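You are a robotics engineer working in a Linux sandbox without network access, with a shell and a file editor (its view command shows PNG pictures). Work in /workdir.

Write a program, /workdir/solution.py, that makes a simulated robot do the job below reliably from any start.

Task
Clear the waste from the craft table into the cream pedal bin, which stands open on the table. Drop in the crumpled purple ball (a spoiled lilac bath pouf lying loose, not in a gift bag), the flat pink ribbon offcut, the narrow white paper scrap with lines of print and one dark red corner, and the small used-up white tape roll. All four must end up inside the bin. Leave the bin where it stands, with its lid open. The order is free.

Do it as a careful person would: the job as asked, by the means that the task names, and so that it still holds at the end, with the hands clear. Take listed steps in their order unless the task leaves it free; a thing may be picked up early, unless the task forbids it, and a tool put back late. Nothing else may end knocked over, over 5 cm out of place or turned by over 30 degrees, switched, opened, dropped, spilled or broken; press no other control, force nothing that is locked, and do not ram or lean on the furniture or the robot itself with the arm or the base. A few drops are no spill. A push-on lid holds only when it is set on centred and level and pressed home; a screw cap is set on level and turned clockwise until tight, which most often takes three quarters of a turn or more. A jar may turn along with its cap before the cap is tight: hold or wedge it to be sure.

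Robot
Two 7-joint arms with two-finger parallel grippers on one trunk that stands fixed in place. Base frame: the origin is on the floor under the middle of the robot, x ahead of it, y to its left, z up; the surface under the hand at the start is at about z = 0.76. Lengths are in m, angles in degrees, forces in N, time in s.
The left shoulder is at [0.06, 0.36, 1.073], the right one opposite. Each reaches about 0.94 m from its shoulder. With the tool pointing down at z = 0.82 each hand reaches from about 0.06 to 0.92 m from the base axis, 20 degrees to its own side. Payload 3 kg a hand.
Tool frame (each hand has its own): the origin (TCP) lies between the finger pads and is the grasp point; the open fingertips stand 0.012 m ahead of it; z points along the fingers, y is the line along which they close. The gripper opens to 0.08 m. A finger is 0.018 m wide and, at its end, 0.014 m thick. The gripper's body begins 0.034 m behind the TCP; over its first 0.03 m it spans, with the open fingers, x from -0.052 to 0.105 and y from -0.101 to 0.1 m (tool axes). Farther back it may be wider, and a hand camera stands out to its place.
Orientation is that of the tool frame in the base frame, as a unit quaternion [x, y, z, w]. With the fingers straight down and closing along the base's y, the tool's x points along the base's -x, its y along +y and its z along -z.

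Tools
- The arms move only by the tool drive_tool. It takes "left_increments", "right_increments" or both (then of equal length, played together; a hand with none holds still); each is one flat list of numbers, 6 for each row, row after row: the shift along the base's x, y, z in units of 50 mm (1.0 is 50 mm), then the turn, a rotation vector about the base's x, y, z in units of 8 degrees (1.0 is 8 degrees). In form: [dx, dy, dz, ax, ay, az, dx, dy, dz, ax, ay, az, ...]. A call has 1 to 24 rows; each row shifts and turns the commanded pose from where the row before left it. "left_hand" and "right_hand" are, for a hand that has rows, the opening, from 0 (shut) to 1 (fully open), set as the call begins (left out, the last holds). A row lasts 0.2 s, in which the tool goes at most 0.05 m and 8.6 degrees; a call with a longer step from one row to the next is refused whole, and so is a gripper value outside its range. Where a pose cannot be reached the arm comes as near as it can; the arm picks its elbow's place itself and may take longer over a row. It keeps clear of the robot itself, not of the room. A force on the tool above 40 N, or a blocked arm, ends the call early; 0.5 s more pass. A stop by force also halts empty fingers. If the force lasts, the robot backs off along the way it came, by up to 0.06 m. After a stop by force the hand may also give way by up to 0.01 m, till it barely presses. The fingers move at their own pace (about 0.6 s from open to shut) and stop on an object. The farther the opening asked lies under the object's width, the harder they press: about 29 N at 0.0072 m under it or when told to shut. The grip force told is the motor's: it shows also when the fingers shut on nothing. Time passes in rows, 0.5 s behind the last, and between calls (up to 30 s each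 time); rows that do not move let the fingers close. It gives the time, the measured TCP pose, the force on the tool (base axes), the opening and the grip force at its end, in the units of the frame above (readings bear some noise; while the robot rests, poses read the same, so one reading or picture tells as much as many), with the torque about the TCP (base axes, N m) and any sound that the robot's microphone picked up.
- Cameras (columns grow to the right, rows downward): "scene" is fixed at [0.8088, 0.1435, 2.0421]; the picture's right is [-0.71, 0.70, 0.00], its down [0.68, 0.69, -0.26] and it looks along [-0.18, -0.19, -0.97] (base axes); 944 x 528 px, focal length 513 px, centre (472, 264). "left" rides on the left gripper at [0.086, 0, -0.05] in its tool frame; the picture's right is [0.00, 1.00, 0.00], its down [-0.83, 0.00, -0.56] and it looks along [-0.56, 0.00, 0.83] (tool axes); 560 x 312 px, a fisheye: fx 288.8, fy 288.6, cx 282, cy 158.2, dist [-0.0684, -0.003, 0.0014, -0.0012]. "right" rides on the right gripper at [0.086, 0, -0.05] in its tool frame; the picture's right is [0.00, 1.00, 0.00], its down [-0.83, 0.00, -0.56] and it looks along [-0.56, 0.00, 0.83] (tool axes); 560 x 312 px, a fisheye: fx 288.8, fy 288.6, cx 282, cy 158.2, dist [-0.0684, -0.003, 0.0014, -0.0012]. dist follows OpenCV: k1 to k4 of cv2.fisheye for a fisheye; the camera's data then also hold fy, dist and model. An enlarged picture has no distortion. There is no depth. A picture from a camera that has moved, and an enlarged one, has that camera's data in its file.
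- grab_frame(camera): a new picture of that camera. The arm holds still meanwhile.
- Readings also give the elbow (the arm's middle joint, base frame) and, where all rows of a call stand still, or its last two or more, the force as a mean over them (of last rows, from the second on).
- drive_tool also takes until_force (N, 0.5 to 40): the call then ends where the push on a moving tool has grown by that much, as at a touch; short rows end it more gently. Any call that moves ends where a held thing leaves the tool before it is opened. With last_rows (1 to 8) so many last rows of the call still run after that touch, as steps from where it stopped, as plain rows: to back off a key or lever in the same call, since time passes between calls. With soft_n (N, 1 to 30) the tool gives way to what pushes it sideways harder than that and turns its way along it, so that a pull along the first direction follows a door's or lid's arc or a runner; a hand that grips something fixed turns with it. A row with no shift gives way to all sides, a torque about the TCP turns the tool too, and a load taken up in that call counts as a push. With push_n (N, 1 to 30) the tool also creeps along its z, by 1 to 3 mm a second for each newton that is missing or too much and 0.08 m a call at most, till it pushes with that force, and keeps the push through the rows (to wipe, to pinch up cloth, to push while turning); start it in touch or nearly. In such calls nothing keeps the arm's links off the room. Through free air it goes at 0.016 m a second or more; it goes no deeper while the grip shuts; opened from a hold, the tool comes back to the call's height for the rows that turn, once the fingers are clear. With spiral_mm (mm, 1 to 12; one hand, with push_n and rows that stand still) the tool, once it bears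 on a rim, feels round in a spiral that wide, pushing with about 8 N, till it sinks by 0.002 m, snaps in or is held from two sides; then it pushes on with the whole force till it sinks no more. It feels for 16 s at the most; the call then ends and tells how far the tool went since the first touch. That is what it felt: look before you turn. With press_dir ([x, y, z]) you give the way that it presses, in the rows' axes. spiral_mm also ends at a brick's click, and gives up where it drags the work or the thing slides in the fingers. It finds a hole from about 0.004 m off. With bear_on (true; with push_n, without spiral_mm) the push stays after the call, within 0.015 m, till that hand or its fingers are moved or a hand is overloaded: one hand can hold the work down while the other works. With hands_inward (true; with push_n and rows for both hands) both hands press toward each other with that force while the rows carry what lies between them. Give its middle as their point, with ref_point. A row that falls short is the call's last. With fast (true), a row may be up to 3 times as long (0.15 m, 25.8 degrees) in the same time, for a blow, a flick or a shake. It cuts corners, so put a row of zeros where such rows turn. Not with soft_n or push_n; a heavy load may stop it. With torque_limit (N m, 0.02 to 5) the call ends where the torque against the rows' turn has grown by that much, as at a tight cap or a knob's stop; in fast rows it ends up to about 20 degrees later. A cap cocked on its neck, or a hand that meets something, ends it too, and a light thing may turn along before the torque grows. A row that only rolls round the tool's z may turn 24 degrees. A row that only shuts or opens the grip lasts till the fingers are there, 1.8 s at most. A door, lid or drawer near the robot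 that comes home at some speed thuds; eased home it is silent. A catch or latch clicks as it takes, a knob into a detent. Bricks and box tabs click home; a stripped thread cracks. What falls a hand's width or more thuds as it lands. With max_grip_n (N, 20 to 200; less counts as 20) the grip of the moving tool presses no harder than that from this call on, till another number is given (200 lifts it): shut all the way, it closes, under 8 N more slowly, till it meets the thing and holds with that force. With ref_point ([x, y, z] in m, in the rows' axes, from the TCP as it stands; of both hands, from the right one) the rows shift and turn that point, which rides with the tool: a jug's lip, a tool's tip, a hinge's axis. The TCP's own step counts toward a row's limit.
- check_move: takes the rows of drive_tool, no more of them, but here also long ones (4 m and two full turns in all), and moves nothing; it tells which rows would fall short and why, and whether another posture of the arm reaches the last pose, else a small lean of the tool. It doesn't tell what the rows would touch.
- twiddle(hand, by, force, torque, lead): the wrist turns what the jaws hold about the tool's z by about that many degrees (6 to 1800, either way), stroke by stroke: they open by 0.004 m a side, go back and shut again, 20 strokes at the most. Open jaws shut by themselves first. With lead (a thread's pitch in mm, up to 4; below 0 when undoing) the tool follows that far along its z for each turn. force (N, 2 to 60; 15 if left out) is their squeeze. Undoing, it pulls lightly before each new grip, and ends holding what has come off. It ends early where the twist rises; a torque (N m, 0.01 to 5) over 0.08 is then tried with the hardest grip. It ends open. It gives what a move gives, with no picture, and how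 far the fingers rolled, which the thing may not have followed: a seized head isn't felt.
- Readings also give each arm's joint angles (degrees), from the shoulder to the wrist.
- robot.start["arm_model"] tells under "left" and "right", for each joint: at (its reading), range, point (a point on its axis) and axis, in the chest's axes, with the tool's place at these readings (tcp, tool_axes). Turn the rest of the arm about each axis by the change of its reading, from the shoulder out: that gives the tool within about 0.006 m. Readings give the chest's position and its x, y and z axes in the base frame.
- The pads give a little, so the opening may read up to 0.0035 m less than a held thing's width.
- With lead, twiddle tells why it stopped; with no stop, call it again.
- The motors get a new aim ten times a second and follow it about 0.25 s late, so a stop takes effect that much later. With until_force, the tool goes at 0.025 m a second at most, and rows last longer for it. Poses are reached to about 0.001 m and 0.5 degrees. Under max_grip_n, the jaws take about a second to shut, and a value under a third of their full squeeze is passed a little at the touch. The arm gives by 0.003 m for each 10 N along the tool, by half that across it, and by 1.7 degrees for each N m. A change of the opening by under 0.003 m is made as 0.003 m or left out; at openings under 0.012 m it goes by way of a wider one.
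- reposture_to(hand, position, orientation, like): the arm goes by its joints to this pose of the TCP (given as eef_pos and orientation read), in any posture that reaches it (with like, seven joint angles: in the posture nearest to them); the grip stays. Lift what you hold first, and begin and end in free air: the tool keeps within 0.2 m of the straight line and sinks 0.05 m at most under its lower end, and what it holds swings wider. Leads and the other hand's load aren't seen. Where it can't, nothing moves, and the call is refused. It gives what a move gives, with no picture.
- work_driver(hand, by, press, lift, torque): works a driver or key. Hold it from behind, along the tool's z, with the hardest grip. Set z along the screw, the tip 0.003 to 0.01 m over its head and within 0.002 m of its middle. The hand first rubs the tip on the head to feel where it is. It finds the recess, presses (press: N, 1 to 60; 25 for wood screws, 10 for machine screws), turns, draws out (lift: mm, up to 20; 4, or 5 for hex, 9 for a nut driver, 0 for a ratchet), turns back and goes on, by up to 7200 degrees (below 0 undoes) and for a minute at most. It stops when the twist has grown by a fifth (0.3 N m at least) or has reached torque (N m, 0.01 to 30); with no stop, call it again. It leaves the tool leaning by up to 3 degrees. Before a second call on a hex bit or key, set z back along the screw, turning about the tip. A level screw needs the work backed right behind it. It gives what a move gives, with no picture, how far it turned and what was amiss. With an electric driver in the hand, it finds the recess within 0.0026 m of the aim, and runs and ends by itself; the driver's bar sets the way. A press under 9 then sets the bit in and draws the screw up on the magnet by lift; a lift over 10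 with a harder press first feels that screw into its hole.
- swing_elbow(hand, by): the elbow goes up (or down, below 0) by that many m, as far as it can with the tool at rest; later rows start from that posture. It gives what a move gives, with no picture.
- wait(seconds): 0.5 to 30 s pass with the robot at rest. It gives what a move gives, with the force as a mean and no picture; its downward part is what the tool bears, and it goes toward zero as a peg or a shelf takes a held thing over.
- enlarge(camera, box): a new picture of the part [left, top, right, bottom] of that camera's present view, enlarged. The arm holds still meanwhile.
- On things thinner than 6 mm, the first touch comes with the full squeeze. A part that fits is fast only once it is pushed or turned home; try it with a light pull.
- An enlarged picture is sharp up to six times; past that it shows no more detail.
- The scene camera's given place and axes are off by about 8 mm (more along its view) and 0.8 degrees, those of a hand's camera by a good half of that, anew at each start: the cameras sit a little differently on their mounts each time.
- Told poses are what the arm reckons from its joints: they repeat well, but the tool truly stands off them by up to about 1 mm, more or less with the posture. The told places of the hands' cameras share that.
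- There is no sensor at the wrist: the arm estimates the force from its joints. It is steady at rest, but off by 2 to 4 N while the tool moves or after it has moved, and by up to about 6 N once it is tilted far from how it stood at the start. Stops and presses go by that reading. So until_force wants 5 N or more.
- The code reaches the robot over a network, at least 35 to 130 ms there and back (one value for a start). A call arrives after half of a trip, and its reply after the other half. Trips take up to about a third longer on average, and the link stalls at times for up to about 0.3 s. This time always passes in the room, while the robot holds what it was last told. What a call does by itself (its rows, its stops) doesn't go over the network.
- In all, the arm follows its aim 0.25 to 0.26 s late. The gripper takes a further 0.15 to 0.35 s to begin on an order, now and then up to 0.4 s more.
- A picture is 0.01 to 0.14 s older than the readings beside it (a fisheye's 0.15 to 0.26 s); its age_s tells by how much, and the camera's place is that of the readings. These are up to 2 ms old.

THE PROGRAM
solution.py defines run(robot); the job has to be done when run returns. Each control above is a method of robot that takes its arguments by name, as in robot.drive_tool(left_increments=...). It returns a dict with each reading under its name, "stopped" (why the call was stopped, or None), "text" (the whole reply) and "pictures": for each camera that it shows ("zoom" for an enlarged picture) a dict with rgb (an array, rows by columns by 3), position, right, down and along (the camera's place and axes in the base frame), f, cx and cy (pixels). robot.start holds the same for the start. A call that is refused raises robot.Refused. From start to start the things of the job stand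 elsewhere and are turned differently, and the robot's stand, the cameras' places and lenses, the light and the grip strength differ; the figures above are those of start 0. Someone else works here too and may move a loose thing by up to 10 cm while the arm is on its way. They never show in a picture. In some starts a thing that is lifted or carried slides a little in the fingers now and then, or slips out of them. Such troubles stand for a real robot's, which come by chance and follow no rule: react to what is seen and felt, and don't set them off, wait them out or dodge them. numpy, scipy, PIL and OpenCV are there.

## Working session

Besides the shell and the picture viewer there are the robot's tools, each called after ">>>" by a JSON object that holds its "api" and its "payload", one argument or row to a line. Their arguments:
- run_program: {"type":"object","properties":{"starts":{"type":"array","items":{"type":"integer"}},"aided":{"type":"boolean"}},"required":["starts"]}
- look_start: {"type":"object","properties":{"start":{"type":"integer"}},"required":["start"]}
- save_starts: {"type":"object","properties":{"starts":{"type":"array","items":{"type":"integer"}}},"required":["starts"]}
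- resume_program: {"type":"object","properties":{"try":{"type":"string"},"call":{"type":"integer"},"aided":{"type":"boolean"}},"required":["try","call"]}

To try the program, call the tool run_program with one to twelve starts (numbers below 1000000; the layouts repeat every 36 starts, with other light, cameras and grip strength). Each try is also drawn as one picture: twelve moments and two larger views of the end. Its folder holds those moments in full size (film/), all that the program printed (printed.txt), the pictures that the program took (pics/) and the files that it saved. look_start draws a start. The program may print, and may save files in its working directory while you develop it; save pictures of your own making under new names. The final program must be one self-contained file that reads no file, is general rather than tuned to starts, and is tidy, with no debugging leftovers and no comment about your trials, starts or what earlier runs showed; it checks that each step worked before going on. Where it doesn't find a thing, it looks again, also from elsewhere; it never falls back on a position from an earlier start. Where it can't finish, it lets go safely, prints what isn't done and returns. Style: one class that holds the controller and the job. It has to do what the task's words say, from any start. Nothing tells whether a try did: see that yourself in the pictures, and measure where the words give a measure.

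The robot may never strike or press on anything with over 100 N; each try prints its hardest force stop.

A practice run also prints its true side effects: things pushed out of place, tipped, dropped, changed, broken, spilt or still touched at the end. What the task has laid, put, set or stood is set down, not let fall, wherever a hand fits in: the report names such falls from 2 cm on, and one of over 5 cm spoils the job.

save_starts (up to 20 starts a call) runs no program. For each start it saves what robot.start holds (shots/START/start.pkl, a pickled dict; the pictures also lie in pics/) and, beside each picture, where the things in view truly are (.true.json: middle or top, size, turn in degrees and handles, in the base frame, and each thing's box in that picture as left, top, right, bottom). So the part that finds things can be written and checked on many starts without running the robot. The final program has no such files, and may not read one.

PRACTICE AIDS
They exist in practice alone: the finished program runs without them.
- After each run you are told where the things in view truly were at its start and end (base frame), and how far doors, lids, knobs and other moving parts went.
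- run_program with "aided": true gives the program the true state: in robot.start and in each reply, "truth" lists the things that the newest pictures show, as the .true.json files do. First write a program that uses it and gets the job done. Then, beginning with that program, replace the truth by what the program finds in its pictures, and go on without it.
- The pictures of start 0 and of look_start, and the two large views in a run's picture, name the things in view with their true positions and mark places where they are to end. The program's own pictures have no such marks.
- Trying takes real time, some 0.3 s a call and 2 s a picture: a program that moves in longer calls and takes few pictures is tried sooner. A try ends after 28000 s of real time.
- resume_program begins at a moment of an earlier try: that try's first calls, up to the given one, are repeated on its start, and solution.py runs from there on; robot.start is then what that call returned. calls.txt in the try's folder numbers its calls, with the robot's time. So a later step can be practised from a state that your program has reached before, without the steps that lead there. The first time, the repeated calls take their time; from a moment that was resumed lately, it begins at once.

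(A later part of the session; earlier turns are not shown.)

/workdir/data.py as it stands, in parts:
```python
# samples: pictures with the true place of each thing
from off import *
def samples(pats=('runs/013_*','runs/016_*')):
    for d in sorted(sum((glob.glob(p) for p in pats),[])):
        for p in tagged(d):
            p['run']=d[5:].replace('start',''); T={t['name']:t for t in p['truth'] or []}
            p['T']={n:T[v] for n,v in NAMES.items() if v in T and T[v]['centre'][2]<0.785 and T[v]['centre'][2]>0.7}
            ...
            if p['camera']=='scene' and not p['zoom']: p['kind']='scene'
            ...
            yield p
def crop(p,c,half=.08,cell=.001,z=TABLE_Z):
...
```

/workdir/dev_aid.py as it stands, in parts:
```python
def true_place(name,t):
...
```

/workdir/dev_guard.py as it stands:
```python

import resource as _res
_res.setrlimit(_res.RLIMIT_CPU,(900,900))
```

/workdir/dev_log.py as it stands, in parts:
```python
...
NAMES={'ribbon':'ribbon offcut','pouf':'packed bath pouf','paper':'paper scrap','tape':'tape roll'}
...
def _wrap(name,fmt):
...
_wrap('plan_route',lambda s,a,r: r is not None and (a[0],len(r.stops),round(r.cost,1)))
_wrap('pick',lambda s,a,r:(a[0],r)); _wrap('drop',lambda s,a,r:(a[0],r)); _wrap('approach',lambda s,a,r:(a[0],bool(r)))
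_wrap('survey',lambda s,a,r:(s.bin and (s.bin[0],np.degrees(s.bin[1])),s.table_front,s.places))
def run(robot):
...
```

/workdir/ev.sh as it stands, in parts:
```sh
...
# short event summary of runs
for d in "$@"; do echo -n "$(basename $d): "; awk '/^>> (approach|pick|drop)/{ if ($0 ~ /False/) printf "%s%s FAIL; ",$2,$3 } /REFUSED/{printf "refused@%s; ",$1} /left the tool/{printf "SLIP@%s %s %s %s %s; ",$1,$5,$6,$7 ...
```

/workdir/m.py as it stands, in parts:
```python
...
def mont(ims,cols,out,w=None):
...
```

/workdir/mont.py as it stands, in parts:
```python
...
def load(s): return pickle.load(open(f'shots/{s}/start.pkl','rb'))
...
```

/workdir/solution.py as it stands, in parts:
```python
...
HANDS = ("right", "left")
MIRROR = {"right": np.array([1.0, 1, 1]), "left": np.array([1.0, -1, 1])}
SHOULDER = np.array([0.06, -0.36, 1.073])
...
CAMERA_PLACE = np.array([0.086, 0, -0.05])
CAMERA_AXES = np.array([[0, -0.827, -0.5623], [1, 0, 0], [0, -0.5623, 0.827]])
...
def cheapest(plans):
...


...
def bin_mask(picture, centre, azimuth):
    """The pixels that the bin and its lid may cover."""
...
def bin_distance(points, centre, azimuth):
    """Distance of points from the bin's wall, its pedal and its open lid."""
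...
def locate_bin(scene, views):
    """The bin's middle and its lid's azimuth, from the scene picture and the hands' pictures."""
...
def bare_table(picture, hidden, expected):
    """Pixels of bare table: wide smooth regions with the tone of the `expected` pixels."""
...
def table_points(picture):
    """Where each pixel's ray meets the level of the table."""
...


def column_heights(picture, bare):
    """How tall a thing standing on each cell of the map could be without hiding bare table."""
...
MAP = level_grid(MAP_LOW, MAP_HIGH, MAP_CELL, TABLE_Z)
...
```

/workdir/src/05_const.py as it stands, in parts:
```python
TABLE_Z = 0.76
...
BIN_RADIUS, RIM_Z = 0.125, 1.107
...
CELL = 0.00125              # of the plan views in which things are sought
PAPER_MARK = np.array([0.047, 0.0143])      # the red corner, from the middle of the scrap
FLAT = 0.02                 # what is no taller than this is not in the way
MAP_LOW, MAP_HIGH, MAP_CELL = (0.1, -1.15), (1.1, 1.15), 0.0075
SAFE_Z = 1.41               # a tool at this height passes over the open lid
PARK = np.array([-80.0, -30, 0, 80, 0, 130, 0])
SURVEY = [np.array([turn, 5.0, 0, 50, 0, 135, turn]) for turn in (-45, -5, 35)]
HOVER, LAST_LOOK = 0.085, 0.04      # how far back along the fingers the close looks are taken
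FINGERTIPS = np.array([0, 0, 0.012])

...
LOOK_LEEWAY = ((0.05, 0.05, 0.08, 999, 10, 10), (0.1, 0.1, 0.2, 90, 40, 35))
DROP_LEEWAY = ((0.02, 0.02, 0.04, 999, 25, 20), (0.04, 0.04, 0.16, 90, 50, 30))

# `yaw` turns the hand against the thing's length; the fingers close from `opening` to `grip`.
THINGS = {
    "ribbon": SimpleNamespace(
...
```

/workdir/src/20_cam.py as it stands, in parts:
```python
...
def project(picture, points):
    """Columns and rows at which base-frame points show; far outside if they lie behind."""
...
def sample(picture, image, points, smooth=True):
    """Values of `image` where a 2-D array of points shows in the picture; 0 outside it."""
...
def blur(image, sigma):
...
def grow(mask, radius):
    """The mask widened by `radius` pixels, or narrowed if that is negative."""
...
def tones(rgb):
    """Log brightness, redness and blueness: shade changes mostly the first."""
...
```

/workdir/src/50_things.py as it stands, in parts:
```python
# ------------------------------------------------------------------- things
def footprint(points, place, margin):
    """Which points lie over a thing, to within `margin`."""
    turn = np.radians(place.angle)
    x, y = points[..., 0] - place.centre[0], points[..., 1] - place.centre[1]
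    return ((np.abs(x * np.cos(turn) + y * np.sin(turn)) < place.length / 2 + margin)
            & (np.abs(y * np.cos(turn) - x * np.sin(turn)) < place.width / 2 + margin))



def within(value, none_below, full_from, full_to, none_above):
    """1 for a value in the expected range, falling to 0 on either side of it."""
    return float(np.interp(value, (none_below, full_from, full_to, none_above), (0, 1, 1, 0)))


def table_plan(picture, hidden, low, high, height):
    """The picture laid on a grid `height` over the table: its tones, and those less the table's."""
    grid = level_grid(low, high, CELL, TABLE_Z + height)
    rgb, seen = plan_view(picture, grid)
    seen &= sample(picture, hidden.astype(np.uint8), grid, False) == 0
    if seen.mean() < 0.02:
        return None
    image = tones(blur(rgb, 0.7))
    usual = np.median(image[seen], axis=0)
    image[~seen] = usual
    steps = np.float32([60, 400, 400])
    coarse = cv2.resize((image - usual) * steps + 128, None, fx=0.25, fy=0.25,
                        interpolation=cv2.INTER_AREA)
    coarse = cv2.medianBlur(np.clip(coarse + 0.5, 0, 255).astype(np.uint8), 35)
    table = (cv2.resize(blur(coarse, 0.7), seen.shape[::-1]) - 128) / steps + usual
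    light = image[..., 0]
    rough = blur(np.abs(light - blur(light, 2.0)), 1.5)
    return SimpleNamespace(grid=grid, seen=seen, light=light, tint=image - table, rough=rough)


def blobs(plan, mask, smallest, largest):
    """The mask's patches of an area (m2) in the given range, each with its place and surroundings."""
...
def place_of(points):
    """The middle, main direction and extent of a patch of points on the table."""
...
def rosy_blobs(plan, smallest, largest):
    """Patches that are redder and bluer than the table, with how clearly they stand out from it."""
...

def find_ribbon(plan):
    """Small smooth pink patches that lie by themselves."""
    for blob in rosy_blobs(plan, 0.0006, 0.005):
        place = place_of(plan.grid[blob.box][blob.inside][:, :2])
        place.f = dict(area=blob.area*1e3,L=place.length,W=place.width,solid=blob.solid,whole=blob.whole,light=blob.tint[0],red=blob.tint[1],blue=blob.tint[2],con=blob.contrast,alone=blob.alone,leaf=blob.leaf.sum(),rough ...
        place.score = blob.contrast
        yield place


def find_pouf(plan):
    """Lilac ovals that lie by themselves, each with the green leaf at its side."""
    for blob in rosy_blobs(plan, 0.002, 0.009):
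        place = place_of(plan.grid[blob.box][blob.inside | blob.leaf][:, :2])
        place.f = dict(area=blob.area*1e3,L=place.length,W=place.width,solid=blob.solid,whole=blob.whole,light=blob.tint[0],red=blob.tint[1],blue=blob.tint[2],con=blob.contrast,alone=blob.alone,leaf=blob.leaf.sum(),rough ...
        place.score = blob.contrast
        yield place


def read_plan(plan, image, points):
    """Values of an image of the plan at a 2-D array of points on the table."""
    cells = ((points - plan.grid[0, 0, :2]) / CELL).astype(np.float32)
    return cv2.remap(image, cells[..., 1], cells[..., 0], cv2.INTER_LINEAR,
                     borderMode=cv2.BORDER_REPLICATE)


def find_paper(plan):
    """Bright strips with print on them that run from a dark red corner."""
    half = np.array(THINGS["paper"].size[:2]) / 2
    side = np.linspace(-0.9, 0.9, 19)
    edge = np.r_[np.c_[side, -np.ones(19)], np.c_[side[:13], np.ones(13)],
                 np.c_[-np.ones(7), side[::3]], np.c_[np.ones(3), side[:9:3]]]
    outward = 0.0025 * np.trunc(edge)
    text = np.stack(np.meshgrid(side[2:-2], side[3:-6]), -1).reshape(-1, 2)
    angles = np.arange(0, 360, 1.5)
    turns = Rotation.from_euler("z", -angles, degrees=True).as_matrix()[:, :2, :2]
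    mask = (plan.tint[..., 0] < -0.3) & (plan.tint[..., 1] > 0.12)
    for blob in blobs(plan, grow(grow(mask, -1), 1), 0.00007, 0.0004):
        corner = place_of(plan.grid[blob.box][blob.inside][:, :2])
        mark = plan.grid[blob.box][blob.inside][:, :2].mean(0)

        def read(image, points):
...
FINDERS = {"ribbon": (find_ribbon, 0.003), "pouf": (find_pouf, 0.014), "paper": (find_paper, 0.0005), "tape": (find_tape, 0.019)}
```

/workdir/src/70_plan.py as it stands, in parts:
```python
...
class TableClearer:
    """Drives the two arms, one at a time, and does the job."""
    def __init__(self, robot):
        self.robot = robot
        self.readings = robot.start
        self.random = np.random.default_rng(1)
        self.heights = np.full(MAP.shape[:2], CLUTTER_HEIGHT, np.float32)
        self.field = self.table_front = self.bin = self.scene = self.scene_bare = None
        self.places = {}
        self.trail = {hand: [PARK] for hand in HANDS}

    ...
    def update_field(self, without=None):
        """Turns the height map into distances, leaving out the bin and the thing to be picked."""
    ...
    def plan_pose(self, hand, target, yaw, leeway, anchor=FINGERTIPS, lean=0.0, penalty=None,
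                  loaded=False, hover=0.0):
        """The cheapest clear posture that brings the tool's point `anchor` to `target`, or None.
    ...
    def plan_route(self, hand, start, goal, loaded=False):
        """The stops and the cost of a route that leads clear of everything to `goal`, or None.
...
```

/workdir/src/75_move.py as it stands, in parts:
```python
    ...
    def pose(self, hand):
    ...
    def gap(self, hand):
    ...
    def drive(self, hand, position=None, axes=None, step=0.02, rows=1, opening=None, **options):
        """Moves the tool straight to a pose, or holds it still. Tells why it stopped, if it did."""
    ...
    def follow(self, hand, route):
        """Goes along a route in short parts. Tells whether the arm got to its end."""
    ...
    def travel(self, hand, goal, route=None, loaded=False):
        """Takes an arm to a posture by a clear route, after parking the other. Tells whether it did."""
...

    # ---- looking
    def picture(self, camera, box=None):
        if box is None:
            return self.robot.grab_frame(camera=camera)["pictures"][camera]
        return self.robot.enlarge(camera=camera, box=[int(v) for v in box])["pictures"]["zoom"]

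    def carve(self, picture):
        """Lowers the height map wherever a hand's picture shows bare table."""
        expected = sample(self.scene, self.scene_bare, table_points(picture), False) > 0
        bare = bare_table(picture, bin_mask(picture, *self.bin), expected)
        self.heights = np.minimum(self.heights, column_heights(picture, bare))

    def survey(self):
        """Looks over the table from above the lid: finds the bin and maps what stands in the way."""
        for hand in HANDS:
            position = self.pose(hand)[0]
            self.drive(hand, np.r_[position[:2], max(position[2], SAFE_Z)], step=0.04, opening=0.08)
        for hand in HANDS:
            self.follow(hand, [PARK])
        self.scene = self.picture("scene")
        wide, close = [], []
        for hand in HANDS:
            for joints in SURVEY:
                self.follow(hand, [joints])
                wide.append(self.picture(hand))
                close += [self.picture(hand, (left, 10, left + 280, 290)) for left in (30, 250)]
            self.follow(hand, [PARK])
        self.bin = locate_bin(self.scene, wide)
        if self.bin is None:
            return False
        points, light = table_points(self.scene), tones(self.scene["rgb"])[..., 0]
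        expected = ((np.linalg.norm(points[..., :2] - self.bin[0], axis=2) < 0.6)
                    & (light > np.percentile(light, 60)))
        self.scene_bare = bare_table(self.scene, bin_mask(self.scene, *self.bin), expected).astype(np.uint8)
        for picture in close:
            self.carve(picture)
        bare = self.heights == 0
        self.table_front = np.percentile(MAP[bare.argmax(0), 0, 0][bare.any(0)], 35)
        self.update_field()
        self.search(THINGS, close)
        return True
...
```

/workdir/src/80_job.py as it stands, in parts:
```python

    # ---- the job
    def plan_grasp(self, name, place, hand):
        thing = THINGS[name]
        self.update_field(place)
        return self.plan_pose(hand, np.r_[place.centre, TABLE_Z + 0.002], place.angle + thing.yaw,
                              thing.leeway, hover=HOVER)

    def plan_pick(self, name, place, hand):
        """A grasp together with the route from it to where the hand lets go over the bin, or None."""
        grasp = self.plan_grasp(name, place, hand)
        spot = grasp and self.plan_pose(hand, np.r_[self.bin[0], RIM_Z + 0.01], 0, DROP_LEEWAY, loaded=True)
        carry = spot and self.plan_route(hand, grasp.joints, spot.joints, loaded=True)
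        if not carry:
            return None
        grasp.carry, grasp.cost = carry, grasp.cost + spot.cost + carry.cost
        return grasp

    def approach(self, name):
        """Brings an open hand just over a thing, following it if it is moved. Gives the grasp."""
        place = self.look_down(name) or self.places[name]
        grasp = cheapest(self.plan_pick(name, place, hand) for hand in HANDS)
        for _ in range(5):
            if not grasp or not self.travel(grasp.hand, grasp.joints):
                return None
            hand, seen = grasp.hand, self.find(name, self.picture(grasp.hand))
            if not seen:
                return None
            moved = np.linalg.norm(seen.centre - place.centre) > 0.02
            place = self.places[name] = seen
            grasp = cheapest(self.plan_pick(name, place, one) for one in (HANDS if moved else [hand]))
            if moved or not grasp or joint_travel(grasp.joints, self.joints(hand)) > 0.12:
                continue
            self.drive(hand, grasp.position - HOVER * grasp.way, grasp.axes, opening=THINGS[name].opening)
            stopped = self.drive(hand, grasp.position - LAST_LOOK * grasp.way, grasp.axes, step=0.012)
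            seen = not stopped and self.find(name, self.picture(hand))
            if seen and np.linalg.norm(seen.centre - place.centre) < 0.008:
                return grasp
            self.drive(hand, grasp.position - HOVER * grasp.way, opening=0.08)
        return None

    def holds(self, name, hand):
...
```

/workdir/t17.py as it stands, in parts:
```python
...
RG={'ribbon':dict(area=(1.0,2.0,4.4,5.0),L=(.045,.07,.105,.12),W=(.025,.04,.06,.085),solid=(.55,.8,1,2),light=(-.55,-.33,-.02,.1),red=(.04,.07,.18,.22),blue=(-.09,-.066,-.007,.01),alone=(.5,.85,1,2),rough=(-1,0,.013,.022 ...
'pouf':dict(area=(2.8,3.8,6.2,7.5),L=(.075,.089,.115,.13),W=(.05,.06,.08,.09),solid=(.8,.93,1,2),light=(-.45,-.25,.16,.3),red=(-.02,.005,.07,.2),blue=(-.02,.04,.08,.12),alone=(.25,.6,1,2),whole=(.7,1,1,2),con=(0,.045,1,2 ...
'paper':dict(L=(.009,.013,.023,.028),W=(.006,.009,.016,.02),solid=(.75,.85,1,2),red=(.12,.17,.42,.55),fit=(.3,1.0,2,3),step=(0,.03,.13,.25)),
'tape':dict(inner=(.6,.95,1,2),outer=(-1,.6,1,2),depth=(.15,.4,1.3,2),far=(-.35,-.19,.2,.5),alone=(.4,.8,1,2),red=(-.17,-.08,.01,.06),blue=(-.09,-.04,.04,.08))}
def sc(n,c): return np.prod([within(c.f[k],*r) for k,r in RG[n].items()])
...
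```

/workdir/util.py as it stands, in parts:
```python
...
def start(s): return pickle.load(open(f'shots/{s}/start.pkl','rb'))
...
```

View /workdir/v/a.png

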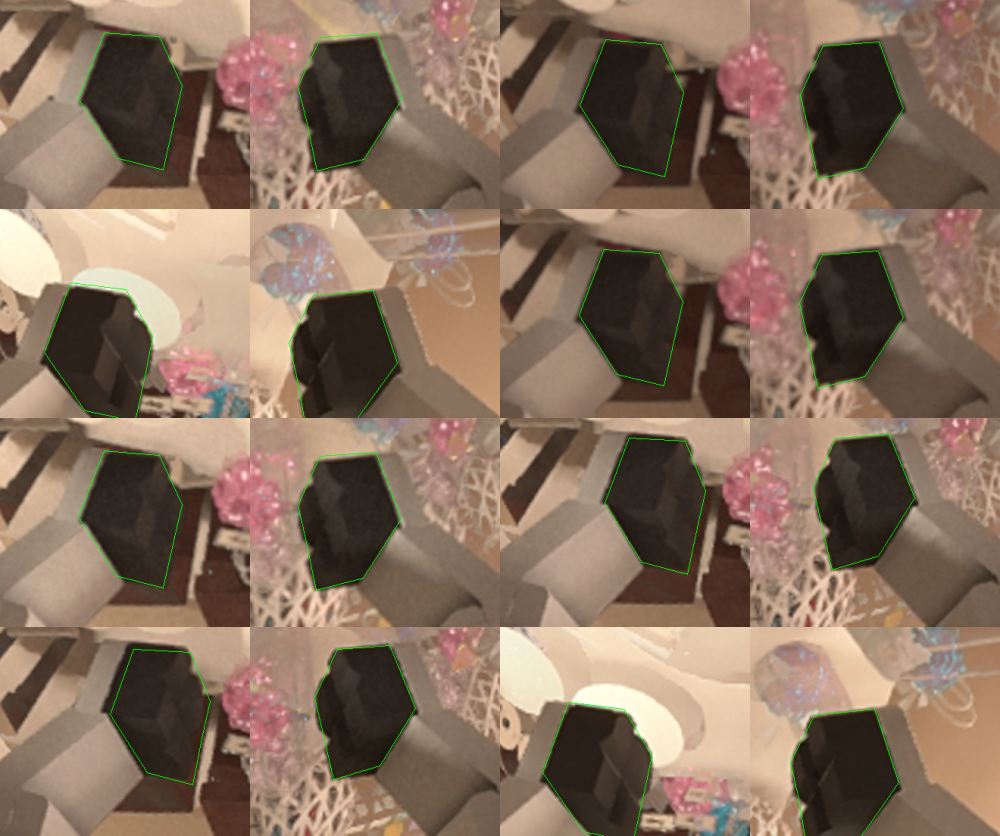

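```bash
cd /workdir && cat > t22.py <<'E'
from t17 import *
import dev_guard
PAD,SH=pickle.load(open('v/padfit.pkl','rb'))
rows=[]
W={}
for p in samples():
    if p['kind'] not in('down','hover','last'): continue
    name=p['name']; t=p['T'].get(name)
    if not t: continue
    A=Rotation.from_quat(p['tool'][p['camera']][1]).as_matrix()
    p['position']=p['position']+A@SH[p['run'],p['camera']]
    true=true_place(name,t); f,h=FINDERS[name]
    plan=table_plan(p,np.zeros(p['rgb'].shape[:2],bool),true.centre-.2,true.centre+.2,h)
    tr=[c for c in f(plan) if np.linalg.norm(c.centre-true.centre)<.04]
    if not tr: print('miss',p['file']); continue
    c=max(tr,key=lambda c:sc(p['name'],c))
    y=A[:2,1]/np.linalg.norm(A[:2,1]); x=np.array([y[1],-y[0]]); e=c.centre-true.centre
    da=(c.angle-true.angle+90)%180-90
    a=np.radians(true.angle); u=np.array([np.cos(a),np.sin(a)])
    rows.append(dict(run=p['run'],name=p['name'],kind=p['kind'],cam=p['camera'],ex=e@x*1e3,ey=e@y*1e3,eu=e@u*1e3,ev=(e[1]*u[0]-e[0]*u[1])*1e3,da=da,file=p['file'],L=c.length*1e3,W=c.width*1e3,s=sc(name,c),f=c.f))
pickle.dump(rows,open('v/err.pkl','wb'))
for n in RG:
    for k in('down','hover','last'):
        a=np.array([[r[j] for j in('ex','ey','eu','ev','da','L','W')] for r in rows if r['name']==n and r['kind']==k])
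        print(n,k,len(a),'mean',a.mean(0).round(1),'sd',a.std(0).round(1),'maxdev',np.abs(a-a.mean(0)).max(0).round(1))
E
timeout 550 python t22.py
```

```text
ribbon down 25 mean [-0.9 -1.  -1.4 -1.4 -4.6 85.9 47.4] sd [2.7 3.  2.4 2.9 0.9 1.1 1.5] maxdev [5.9 5.3 6.1 6.9 2.2 2.7 3.3]
ribbon hover 32 mean [-0.1 -0.2 -1.3 -0.1 -4.1 92.3 52. ] sd [2.5 1.9 2.2 1.7 6.3 3.  4.4] maxdev [ 8.6  5.6  7.8  4.9 29.6  9.3 18.3]
ribbon last 19 mean [ 1.2 -0.7 -1.9 -0.4 -4.6 94.3 51.7] sd [2.  1.6 1.9 1.2 1.9 4.7 1.2] maxdev [ 4.   3.   4.2  2.3  4.3 13.3  2.5]
pouf down 24 mean [-2.2 -0.5  0.6  2.2 -2.7 93.6 70.5] sd [3.  2.4 2.9 2.4 1.4 0.5 0.9] maxdev [6.9 4.1 6.  4.6 2.5 1.4 2. ]
pouf hover 22 mean [  0.9   2.3   2.1   3.9   0.  101.2  71.1] sd [2.3 3.4 1.2 1.2 5.3 2.1 1.1] maxdev [ 5.   6.   2.   2.7 11.8  7.2  2.3]
pouf last 22 mean [  1.6   2.9   2.    4.9   1.9 105.   72.4] sd [1.6 4.1 1.  1.3 8.6 2.8 2. ] maxdev [ 3.6  8.5  2.   3.9 19.5  9.1  7.2]
paper down 30 mean [ -0.3   0.1  -0.4  -1.9  -1.4 110.   40. ] sd [3.9 2.5 2.7 3.3 0.  0.  0. ] maxdev [7.9 5.1 5.1 6.5 0.  0.  0. ]
paper hover 23 mean [ -1.9  -0.6  -0.7   1.8  -0.9 110.   40. ] sd [1.5 1.  1.1 1.5 0.7 0.  0. ] maxdev [3.  2.1 2.3 3.  0.9 0.  0. ]
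paper last 15 mean [ -1.5   0.2   0.1   1.5  -1.2 110.   40. ] sd [2.1 1.1 1.2 2.1 1.3 0.  0. ] maxdev [4.6 2.3 2.4 4.5 2.8 0.  0. ]
tape down 22 mean [-1.1  0.8  0.9 -0.9  0.  43.  43. ] sd [2.3 2.3 2.9 1.7 0.  0.  0. ] maxdev [5.2 4.4 5.4 3.4 0.  0.  0. ]
tape hover 30 mean [-2.1 -0.1 -0.2 -0.2  0.  43.  43. ] sd [1.2 0.6 1.4 2.  0.  0.  0. ] maxdev [2.6 1.3 3.9 4.  0.  0.  0. ]
tape last 26 mean [-1.1  0.1 -0.  -0.   0.  43.  43. ] sd [1.3 0.6 1.1 1.5 0.  0.  0. ] maxdev [3.9 1.4 2.5 2.5 0.  0.  0. ]
```

```bash
cd /workdir && cat > t23.py <<'E'
from t17 import *
import dev_guard
PAD,SH=pickle.load(open('v/padfit.pkl','rb'))
ims=[];n=0;out=[]
for p in samples(('runs/016_*',)):
    if p['name']!='pouf': continue
    T={t['name']:t for t in p['truth'] or []}; t=T.get(NAMES['pouf'])
    if not t: continue
    A=Rotation.from_quat(p['tool'][p['camera']][1]).as_matrix()
    if p['kind']=='drop' and p['tool'][p['camera']][2]<.075:
        a=np.radians(t['yaw']+90); v=np.array([-np.sin(a),np.cos(a),0]); loc=(np.array(t['centre'])-p['tool'][p['camera']][0])@A
        out.append(np.r_[loc*1e3,v@A[:,1]].round(1).tolist())
    if p['kind'] in('down','hover','last') and len(ims)<12:
        if not ims: print(t)
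        p['position']=p['position']+A@SH[p['run'],p['camera']]
        c=np.array(t['centre'][:2]); rgb,cov,G=crop(p,c,.075,.0005,TABLE_Z+.014); im=np.clip(rgb[...,::-1]*1.3,0,255).astype(np.uint8).copy()
        a=np.radians(t['yaw']+90); u=np.array([np.cos(a),np.sin(a)]); v=np.array([-u[1],u[0]])
        q=np.array([s*.048*u+w*.035*v for s,w in((1,1),(1,-1),(-1,-1),(-1,1))])/.0005+150
        cv2.polylines(im,[q[:,::-1].astype(np.int32)],True,(0,255,0),1); cv2.line(im,(150,150),tuple((150+40*v[::-1]).astype(int).tolist()),(255,0,0),1)
        ims.append(im)
print(out); mont(ims,6,'v/a.png')
E
timeout 550 python t23.py
```

```text
{'name': 'packed bath pouf', 'centre': [0.452, -0.021, 0.772], 'size': [0.07, 0.024, 0.096], 'yaw': 0.0, 'tilt': 93, 'foot_top_z': [0.752, 0.792]}
[[110.4, -202.3, 234.4, 0.5], [-0.0, -0.1, 1.2, 1.0], [-0.2, -0.2, 1.0, 1.0], [-1.3, 0.0, -0.2, -1.0], [-209.9, -165.5, 283.2, -0.8], [-1.4, 0.1, 2.5, -1.0], [0.5, 0.2, 4.3, 1.0], [3.8, -0.6, 1.0, 1.0], [1.7, -0.6, 1.7, 1.0]]
```

View /workdir/v/a.png

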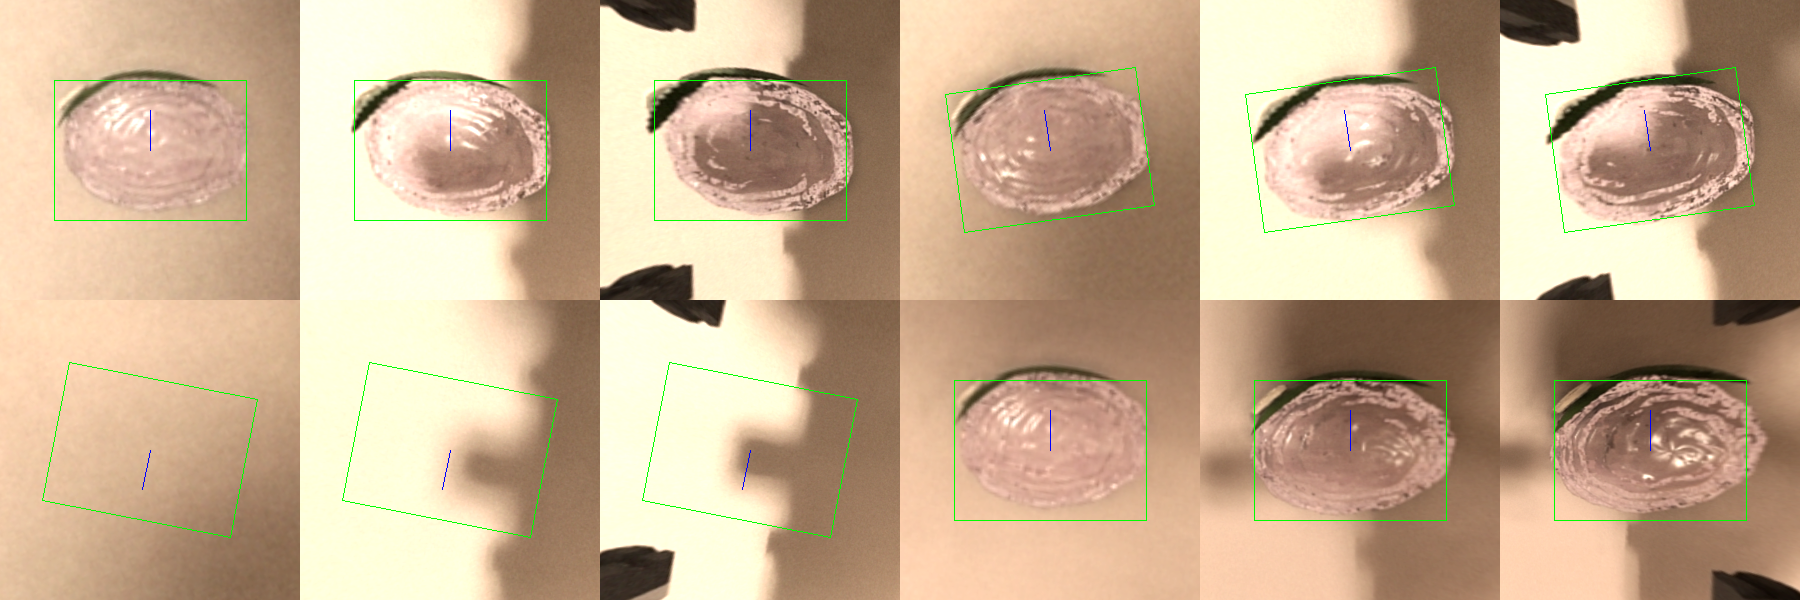

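```bash
cd /workdir && rm -rf src_v2 && cp -r src src_v2 && python - <<'E'
s=open('src/50_things.py').read()
a=s.index('\n\n\ndef within'); b=s.index('def table_plan')
s=s[:a].rstrip('\n')+'''


def likeness(*cues):
    """How well values fit, from 0 to 1.

    Each cue is a value and the bounds between which its fit rises, then those where it falls.
    """
    return float(np.prod([np.interp(value, bounds, (0, 1, 1, 0)[:len(bounds)])
                          for value, *bounds in cues]))


'''+s[b:]
a=s.index('def find_ribbon')
s=s[:a]+'''def find_ribbon(plan):
    """Small smooth pink patches that lie by themselves."""
    for blob in rosy_blobs(plan, 0.0006, 0.005):
        place = place_of(plan.grid[blob.box][blob.inside][:, :2])
        light, red, blue = blob.tint
        place.score = likeness(
            (blob.area, 0.001, 0.002, 0.0044, 0.005), (blob.solid, 0.55, 0.8),
            (place.length, 0.045, 0.07, 0.105, 0.12), (place.width, 0.025, 0.04, 0.06, 0.085),
            (light, -0.55, -0.33, -0.02, 0.1), (red, 0.04, 0.07, 0.18, 0.22),
            (blue, -0.09, -0.066, -0.007, 0.01), (blob.contrast, 0, 0.025),
            (blob.whole, 0.4, 0.9), (blob.alone, 0.4, 0.85),
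            (-np.median(plan.rough[blob.box][blob.inside]), -0.024, -0.014))
        yield place


def find_pouf(plan):
    """Lilac ovals that lie by themselves, each with the green leaf at its side."""
    for blob in rosy_blobs(plan, 0.002, 0.009):
        points = plan.grid[blob.box][..., :2]
        place = place_of(points[blob.inside | blob.leaf])
        light, red, blue = blob.tint
        place.score = likeness(
            (blob.area, 0.0028, 0.0038, 0.0062, 0.0075), (blob.solid, 0.8, 0.93),
            (place.length, 0.075, 0.089, 0.115, 0.13), (place.width, 0.05, 0.06, 0.08, 0.09),
            (light, -0.5, -0.25, 0.16, 0.3), (red, -0.02, 0.005, 0.07, 0.25),
            (blue, -0.04, 0.04, 0.08, 0.12), (blob.contrast, 0, 0.045),
            (blob.whole, 0.4, 0.9), (blob.alone, 0.2, 0.6), (blob.leaf.sum(), -40, 40, 500, 900))
        if blob.leaf.sum() > 20:        # the leaf is thin and stands out beyond the body
            across = heading(place.angle + 90)
            side = np.sign((points[blob.leaf].mean(0) - place.centre) @ across)
            place.centre -= 0.0035 * side * across
        yield place


def read_plan(plan, image, points):
    """Values of an image of the plan at a 2-D array of points on the table."""
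    cells = ((points - plan.grid[0, 0, :2]) / CELL).astype(np.float32)
    return cv2.remap(image, cells[..., 1], cells[..., 0], cv2.INTER_LINEAR,
                     borderMode=cv2.BORDER_REPLICATE)


def find_paper(plan):
    """Bright strips with print on them that run from a dark red corner."""
    side = np.linspace(-0.9, 0.9, 19)
    edge = np.r_[np.c_[side, -np.ones(19)], np.c_[side[:13], np.ones(13)],
                 np.c_[-np.ones(7), side[::3]], np.c_[np.ones(3), side[:9:3]]]
    text = np.stack(np.meshgrid(side[2:-2], side[3:-6]), -1).reshape(-1, 2) * PAPER_SIZE / 2
    edge, outward = edge * PAPER_SIZE / 2, 0.0025 * np.trunc(edge)
    angles = np.arange(0, 360, 1.5)
    turns = np.stack([heading(angles), heading(angles + 90)], 1)
    mask = (plan.tint[..., 0] < -0.25) & (plan.tint[..., 1] > 0.12)
    for blob in blobs(plan, grow(grow(mask, -1), 1), 0.00005, 0.0004):
        points = plan.grid[blob.box][blob.inside][:, :2]
        corner, middles = place_of(points), points.mean(0) - PAPER_MARK @ turns
        inner, outer = (read_plan(plan, plan.light, middles[:, None] + spots @ turns)
                        for spots in (edge - outward, edge + outward))
        printed, blank = (np.median(read_plan(plan, plan.rough, middles[:, None] + spots @ turns), 1)
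                          for spots in (text, edge + 4 * outward))
        fit = (np.clip((inner - outer) / 0.03, -1, 1).mean(1)
               + 0.3 * (printed - blank) / (printed + blank + 1e-6))
        k = ndimage.gaussian_filter1d(fit, 1, mode="wrap").argmax()
        score = likeness(
            (corner.length, 0.009, 0.013, 0.023, 0.028), (corner.width, 0.006, 0.009, 0.016, 0.02),
            (blob.solid, 0.75, 0.85), (blob.tint[1], 0.12, 0.17, 0.42, 0.55), (fit[k], 0.3, 1),
            (np.median(inner[k] - outer[k]), 0, 0.03, 0.13, 0.25))
        yield SimpleNamespace(centre=middles[k], angle=angles[k], length=PAPER_SIZE[0],
                              width=PAPER_SIZE[1], score=score)


def find_tape(plan):
    """Thin white rings round a dark hole."""
    radius = np.hypot(*np.mgrid[-20:21, -20:21]) * CELL
    ring, hole = (np.exp(-((radius - r) / 0.0015) ** 2) for r in (0.0195, 0.015))
    response = cv2.filter2D(plan.light, -1, ring / ring.sum() - hole / hole.sum())
    peaks = (response > 0.12) & (response == ndimage.maximum_filter(response, 25)) & plan.seen
    circles = np.multiply.outer((0.015, 0.0195, 0.0245, 0.04), heading(np.arange(0, 360, 10)))
    for centre in plan.grid[peaks][:, :2]:
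        hole, ring, beside, far = read_plan(plan, plan.light, centre + circles)
        _, red, blue = np.median(read_plan(plan, plan.tint, centre + circles)[1], axis=0)
        score = likeness(
            (np.clip((ring - hole) / 0.2, 0, 1).mean(), 0.55, 0.95),
            (np.clip((ring - beside) / 0.1, -1, 1).mean(), -1.5, 0.6),
            (np.median(ring - hole), 0.15, 0.4, 1.3, 2), (np.median(far - ring), -0.35, -0.19, 0.2, 0.6),
            (red, -0.17, -0.08, 0.01, 0.06), (blue, -0.09, -0.04, 0.04, 0.08),
            (np.mean(read_plan(plan, plan.rough, centre + circles)[3] < 0.012), 0.35, 0.8))
        yield SimpleNamespace(centre=centre, angle=0, length=0.043, width=0.043, score=score)


# `find` looks on a level `height` over the table. `yaw` turns the hand against the thing's length.
# The fingers close from `opening` to `grip`.
THINGS = {
    "ribbon": SimpleNamespace(
        find=find_ribbon, height=0.003, yaw=0, opening=0.08, grip=0,
        leeway=((0.005, 0.005, 1, 60, 15, 1), (0.012, 0.008, 0, 90, 38, 0))),
    "pouf": SimpleNamespace(
        find=find_pouf, height=0.014, yaw=0, opening=0.08, grip=0.061,
        leeway=((1, 1, 1, 3, 8, 1), (0, 0, 0, 8, 38, 0))),
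    "paper": SimpleNamespace(
        find=find_paper, height=0.0005, yaw=90, opening=0.056, grip=0,
        leeway=((0.005, 0.01, 1, 8, 15, 1), (0.007, 0.016, 0, 12, 30, 0))),
    "tape": SimpleNamespace(
        find=find_tape, height=0.018, yaw=0, opening=0.08, grip=0.035,
        leeway=((1, 1, 1, 999, 10, 1), (0, 0, 0, 90, 35, 0))),
}
'''
s=s.replace('''    turn = np.radians(place.angle)
    x, y = points[..., 0] - place.centre[0], points[..., 1] - place.centre[1]
    return ((np.abs(x * np.cos(turn) + y * np.sin(turn)) < place.length / 2 + margin)
            & (np.abs(y * np.cos(turn) - x * np.sin(turn)) < place.width / 2 + margin))
''','''    local = (points[..., :2] - place.centre) @ heading(place.angle + np.array([0, 90])).T
    return (np.abs(local) < np.array([place.length, place.width]) / 2 + margin).all(-1)
''')
s=s.replace('''def footprint(''','''def heading(degrees):
    """Level unit vectors that point in the given directions."""
    return np.stack([np.cos(np.radians(degrees)), np.sin(np.radians(degrees))], -1)


def footprint(''',1)
open('src/50_things.py','w').write(s)

s=open('src/05_const.py').read()
s=s[:s.index("\n# `yaw` turns")]+'\n'
s=s.replace('PAPER_MARK =','PAPER_SIZE = np.array([0.11, 0.04])\nPAPER_MARK =')
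s=s.replace('FINGERTIPS =','''# The outline of a finger's dark pad as the hand's camera sees it, with the gripper open.
PAD = np.array([(9, 40.3, 10.5), (9, 50.7, 10.1), (9, 50.7, -4.1), (0, 46, -8.9), (-9, 41.4, -5.2),
                (-9, 41.7, 5.9), (-4, 39.7, 10.1)]) / 1000
FINGERTIPS =''')
open('src/05_const.py','w').write(s)

s=open('src/20_cam.py').read()
s=s.rstrip('\n')+'''


def camera_shift(pictures, position, axes):
    """How far a hand's camera sits off its told place, in tool axes; zero if that can't be seen.

    The pads stay dark in all the pictures while what lies behind them changes. `position` and
    `axes` are the tool's in the last picture.
    """
    light = tones(blur(np.max([picture["rgb"] for picture in pictures], 0), 0.7))[..., 0]
    spokes = np.linspace(PAD, np.roll(PAD, -1, 0), 6, endpoint=False).reshape(-1, 3) - PAD.mean(0)
    best = np.zeros(3)
    for step, band in ((0.003, 0.3), (0.001, 0.15), (0.0002, 0.06)):
        shifts = best + step * np.mgrid[-4:5, -4:5, -4:5].reshape(3, -1).T
        sides = []
        for scale in (1 - band, 1 + band):
            points = PAD.mean(0) + scale * spokes
            points = np.vstack([points, points * MIRROR["left"]]) - shifts[:, None]
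            sides.append(cv2.remap(light, *project(pictures[-1], position + points @ axes.T),
                                   cv2.INTER_LINEAR, borderMode=cv2.BORDER_REPLICATE))
        fits = np.tanh((sides[1] - sides[0]) / 0.5).mean(1)
        best = shifts[fits.argmax()]
    return best * (fits.max() > 0.4)

'''
open('src/20_cam.py','w').write(s)

s=open('src/70_plan.py').read()
s=s.replace('''        self.places = {}
''','''        self.shifts = {hand: np.zeros(3) for hand in HANDS}
        self.last_seen = {}
''')
open('src/70_plan.py','w').write(s)

s=open('src/75_move.py').read()
s=s[:s.index('    # ---- looking')].rstrip('\n')+'\n'
s+='''
    def park(self):
        for hand in HANDS:
            self.travel(hand, PARK)
'''
open('src/75_move.py','w').write(s)
open('src/77_look.py','w').write('''
    # ---- looking
    def picture(self, camera, box=None):
        if box is None:
            picture = self.robot.grab_frame(camera=camera)["pictures"][camera]
        else:
            picture = self.robot.enlarge(camera=camera, box=[int(v) for v in box])["pictures"]["zoom"]
        if camera in HANDS:
            picture["position"] = picture["position"] + self.pose(camera)[1] @ self.shifts[camera]
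        return picture

    def carve(self, picture):
        """Lowers the height map wherever a hand's picture shows bare table."""
        expected = sample(self.scene, self.scene_bare, table_points(picture), False) > 0
        bare = bare_table(picture, bin_mask(picture, *self.bin), expected)
        self.heights = np.minimum(self.heights, column_heights(picture, bare))

    def sweep(self):
        """Wide and enlarged pictures of the table, taken by each hand from above the lid."""
        wide, close = [], []
        for hand in HANDS:
            self.shifts[hand], shots = np.zeros(3), []
            for joints in SURVEY:
                self.follow(hand, [joints])
                shots.append((self.pose(hand)[1], self.picture(hand),
                              *(self.picture(hand, (left, 10, left + 280, 290)) for left in (30, 250))))
            views = [self.robot.start["pictures"][hand]] + [shot[1] for shot in shots]
            self.shifts[hand] = camera_shift(views, *self.pose(hand))
            for axes, *pictures in shots:
                for picture in pictures:
                    picture["position"] = picture["position"] + axes @ self.shifts[hand]
                wide.append(pictures[0])
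                close += pictures[1:]
            self.follow(hand, [PARK])
        return wide, close

    def survey(self):
        """Finds the bin, maps what stands in the way and notes where the waste seems to lie."""
        for hand in HANDS:
            position = self.pose(hand)[0]
            self.drive(hand, np.r_[position[:2], max(position[2], SAFE_Z)], step=0.04, opening=0.08)
        for hand in HANDS:
            self.follow(hand, [PARK])
        for _ in range(2):
            self.scene = self.picture("scene")
            wide, close = self.sweep()
            self.bin = locate_bin(self.scene, wide)
            if self.bin:
                break
        else:
            return False
        points, light = table_points(self.scene), tones(self.scene["rgb"])[..., 0]
        expected = ((np.linalg.norm(points[..., :2] - self.bin[0], axis=2) < 0.6)
                    & (light > np.percentile(light, 60)))
        self.scene_bare = bare_table(self.scene, bin_mask(self.scene, *self.bin), expected).astype(np.uint8)
        for picture in close:
            self.carve(picture)
        bare = self.heights == 0
        self.table_front = np.percentile(MAP[bare.argmax(0), 0, 0][bare.any(0)], 35)
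        self.update_field()
        tiles = self.scene_tiles()
        for name in THINGS:
            self.last_seen[name] = (self.likely_spots(name, tiles, 0.45)
                                    or self.likely_spots(name, tiles + close, 0.15))
        return True

    def scene_tiles(self):
        """Enlarged pictures that together show all of the table that the arms can reach."""
        self.park()
        height, width = self.scene["rgb"].shape[:2]
        points = table_points(self.scene)
        wanted = ((points[..., 0] > self.table_front) & (grow(self.scene_bare, 15))
                  & (np.hypot(points[..., 0] - SHOULDER[0], np.abs(points[..., 1]) + SHOULDER[1]) < 0.95))
        boxes = [(left, top, left + int(0.4 * width), top + int(0.4 * height))
                 for top in np.linspace(0, 0.6 * height, 3).astype(int)
                 for left in np.linspace(0, 0.6 * width, 3).astype(int)]
        return [self.picture("scene", box) for box in boxes
                if wanted[box[1]:box[3], box[0]:box[2]].mean() > 0.03]

    def find(self, name, pictures, least, near=None):
        """The places that look like the thing with at least this score, the likeliest first."""
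        places = []
        for picture in pictures:
            points = table_points(picture)[..., :2]
            low = np.maximum(points.min((0, 1)), (self.table_front - 0.02, MAP_LOW[1]))
            high = np.minimum(points.max((0, 1)), MAP_HIGH)
            if near is not None:
                low, high = np.maximum(low, near - 0.25), np.minimum(high, near + 0.25)
            plan = table_plan(picture, bin_mask(picture, *self.bin), low, high, THINGS[name].height)
            if plan:
                places += THINGS[name].find(plan)
        return sorted((place for place in places if place.score > least), key=lambda place: -place.score)

    def likely_spots(self, name, pictures, least):
        """Up to three spots, well apart, at which the pictures seem to show the thing."""
        spots = []
        for place in self.find(name, pictures, least):
            if all(np.linalg.norm(place.centre - spot) > 0.1 for spot in spots):
                spots.append(place.centre)
        return spots[:3]

    def look_down(self, name, spot):
        """Looks at a spot from above with a hand's camera. Gives the thing's place, if it is there."""
        target = np.r_[spot, TABLE_Z]

        def hidden(positions, axes):
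            sight = np.linspace(target + [0, 0, 0.05], positions + axes @ CAMERA_PLACE, 12)
            return (np.maximum(0.08 - bin_distance(sight, *self.bin).min(0), 0) / 0.03) ** 2

        anchor = CAMERA_PLACE + 0.55 * CAMERA_AXES[:, 2]
        views = [self.plan_pose(hand, target, 0, LOOK_LEEWAY, anchor, -34, hidden) for hand in HANDS]
        for view in sorted(filter(None, views), key=lambda view: view.cost):
            if self.travel(view.hand, view.joints):
                picture = self.picture(view.hand, (142, 16, 422, 296))
                self.carve(picture)
                return next(iter(self.find(name, [picture], 0.4, spot)), None)
        return None

    def spots_to_try(self, name):
        """Where the thing was last seen; after that, where ever wider looks suggest it."""
        yield from self.last_seen[name]
        yield from self.likely_spots(name, self.scene_tiles(), 0.15)
        self.park()
        yield from self.likely_spots(name, self.sweep()[1], 0.15)

    def locate(self, name):
        """The thing's place as seen from above, or None."""
        place = next(filter(None, (self.look_down(name, spot) for spot in self.spots_to_try(name))), None)
        self.last_seen[name] = [place.centre] if place else []
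        return place
''')
open('src/80_job.py','w').write('''
    # ---- the job
    def plan_pick(self, name, place, hand):
        """A grasp together with the route from it to where the hand lets go over the bin, or None."""
        thing = THINGS[name]
        self.update_field(place)
        grasp = self.plan_pose(hand, np.r_[place.centre, TABLE_Z + 0.002], place.angle + thing.yaw,
                               thing.leeway, hover=HOVER)
        spot = grasp and self.plan_pose(hand, np.r_[self.bin[0], RIM_Z + 0.01], 0, DROP_LEEWAY, loaded=True)
        carry = spot and self.plan_route(hand, grasp.joints, spot.joints, loaded=True)
        if not carry:
            return None
        grasp.carry, grasp.cost = carry, grasp.cost + spot.cost + carry.cost
        return grasp

    def slight_shift(self, name, hand, centre, most):
        """How far the hand's camera shows the thing off `centre`; None if it isn't that near."""
        places = self.find(name, [self.picture(hand)], 0.01, centre)
        shifts = (place.centre - centre for place in places)
        return next((shift for shift in shifts if np.linalg.norm(shift) < most), None)

    def approach(self, name, place, grasp):
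        """Aims the open fingers from just over a thing. Tells whether it still lies between them."""
        hand = grasp.hand
        shift = self.slight_shift(name, hand, place.centre, 0.018)
        if shift is None:
            return False
        grasp.position[:2] += shift
        self.drive(hand, grasp.position - HOVER * grasp.way, grasp.axes, opening=THINGS[name].opening)
        stopped = self.drive(hand, grasp.position - LAST_LOOK * grasp.way, grasp.axes, step=0.012)
        if not stopped and self.slight_shift(name, hand, place.centre + shift, 0.01) is not None:
            return True
        self.drive(hand, grasp.position - HOVER * grasp.way, opening=0.08)
        return False

    def holds(self, name, hand):
        return self.gap(hand) > THINGS[name].grip * 1.02 + 0.0004

    def pick(self, name, grasp):
        """Lowers the fingertips to the table, grips and lifts. Tells whether the thing came up."""
        thing, hand, along = THINGS[name], grasp.hand, grasp.way
        for force in (5, 8):
            self.drive(hand, grasp.position + 0.008 * along, grasp.axes, step=0.003, until_force=force)
            landed = self.pose(hand)[0][2] < grasp.position[2] + 0.005
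            if landed:
                break
        if landed and thing.grip:
            self.drive(hand, self.pose(hand)[0] + [0, 0, 0.0005], rows=5, opening=thing.grip)
        elif landed:
            self.drive(hand, rows=3, push_n=5, press_dir=[0, 0, -1])
            self.drive(hand, rows=8, opening=0, push_n=5, press_dir=[0, 0, -1])
        self.drive(hand, grasp.position - HOVER * along)
        if landed and self.holds(name, hand):
            return True
        self.drive(hand, grasp.position - HOVER * along, rows=4, opening=0.08)
        return False

    def drop(self, name, grasp):
        """Carries the thing over the bin and lets it go. Tells whether it left the hand there."""
        hand = grasp.hand
        there = self.travel(hand, grasp.carry.stops[-1], grasp.carry, loaded=True)
        if not there and self.holds(name, hand) and self.travel(hand, grasp.joints, loaded=True):
            self.drive(hand, grasp.position, grasp.axes, step=0.005, until_force=5)
            self.drive(hand, rows=4, opening=0.08)
            self.drive(hand, grasp.position - HOVER * grasp.way)
        held = self.holds(name, hand)
        self.drive(hand, rows=6, opening=0.08)
        position = self.pose(hand)[0]
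        if not (there and held):
            self.last_seen[name] = [position[:2]]
            return False
        self.drive(hand, rows=6, opening=0)
        empty = self.gap(hand) < 0.0004
        self.drive(hand, rows=4, opening=0.08)
        return empty

    def clear(self, name):
        """One try at putting a thing into the bin. Tells whether it worked."""
        place = self.locate(name)
        grasp = place and cheapest(self.plan_pick(name, place, hand) for hand in HANDS)
        return bool(grasp and self.travel(grasp.hand, grasp.joints) and self.approach(name, place, grasp)
                    and self.pick(name, grasp) and self.drop(name, grasp))

    def still_on_table(self):
        """The names of the things that a fresh look finds on the table."""
        tiles = self.scene_tiles()
        for name in THINGS:
            self.last_seen[name] = self.likely_spots(name, tiles, 0.4)
        return [name for name in THINGS
                if any(self.look_down(name, spot) for spot in self.last_seen[name])]

    def run(self):
        if not self.survey():
            print("Not done: the bin was not found, so all the waste is still on the table.")
            return
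        left = list(THINGS)
        for _ in range(6):
            left = [name for name in left if not self.clear(name)] or self.still_on_table()
            if not left:
                break
        self.park()
        print("Not in the bin: " + ", ".join(left) if left else "All four things are in the bin.")


def run(robot):
    TableClearer(robot).run()
''')
s=open('dev_log.py').read()
s=s.replace("_wrap('approach',lambda s,a,r:(a[0],bool(r)))","_wrap('approach',lambda s,a,r:(a[0],bool(r))); _wrap('clear',lambda s,a,r:(a[0],r)); _wrap('still_on_table',lambda s,a,r:r); _wrap('find',lambda s,a,r:(a[0],len(a[1]),[(p.centre,round(float(p.angle)),round(p.score,2)) for p in r[:4]])); _wrap('look_down',lambda s,a,r:(a[0],a[1],bool(r))); _wrap('slight_shift',lambda s,a,r:(a[0],r))")
s=s.replace("s.table_front,s.places))","s.table_front,s.last_seen,s.shifts))")
open('dev_log.py','w').write(s)
s=open('ev.sh').read()
s=s.replace('(approach|pick|drop)','(approach|pick|drop|clear|look_down)').replace('/plan_pose None/{printf "nopose; "} ','')
open('ev.sh','w').write(s)
E
cat src/*.py dev_log.py > solution.py && python -c "
import ast;ast.parse(open('solution.py').read())" && python -m pyflakes solution.py 2>&1 | head; grep -n "table_plan" -A6 src/50_things.py | head -20
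```

```text
python3.13: No module named pyflakes
23:def table_plan(picture, hidden, low, high, height):
24-    """The picture laid on a grid `height` over the table: its tones, and those less the table's."""
25-    grid = level_grid(low, high, CELL, TABLE_Z + height)
26-    rgb, seen = plan_view(picture, grid)
27-    seen &= sample(picture, hidden.astype(np.uint8), grid, False) == 0
28-    if seen.mean() < 0.02:
29-        return None
```

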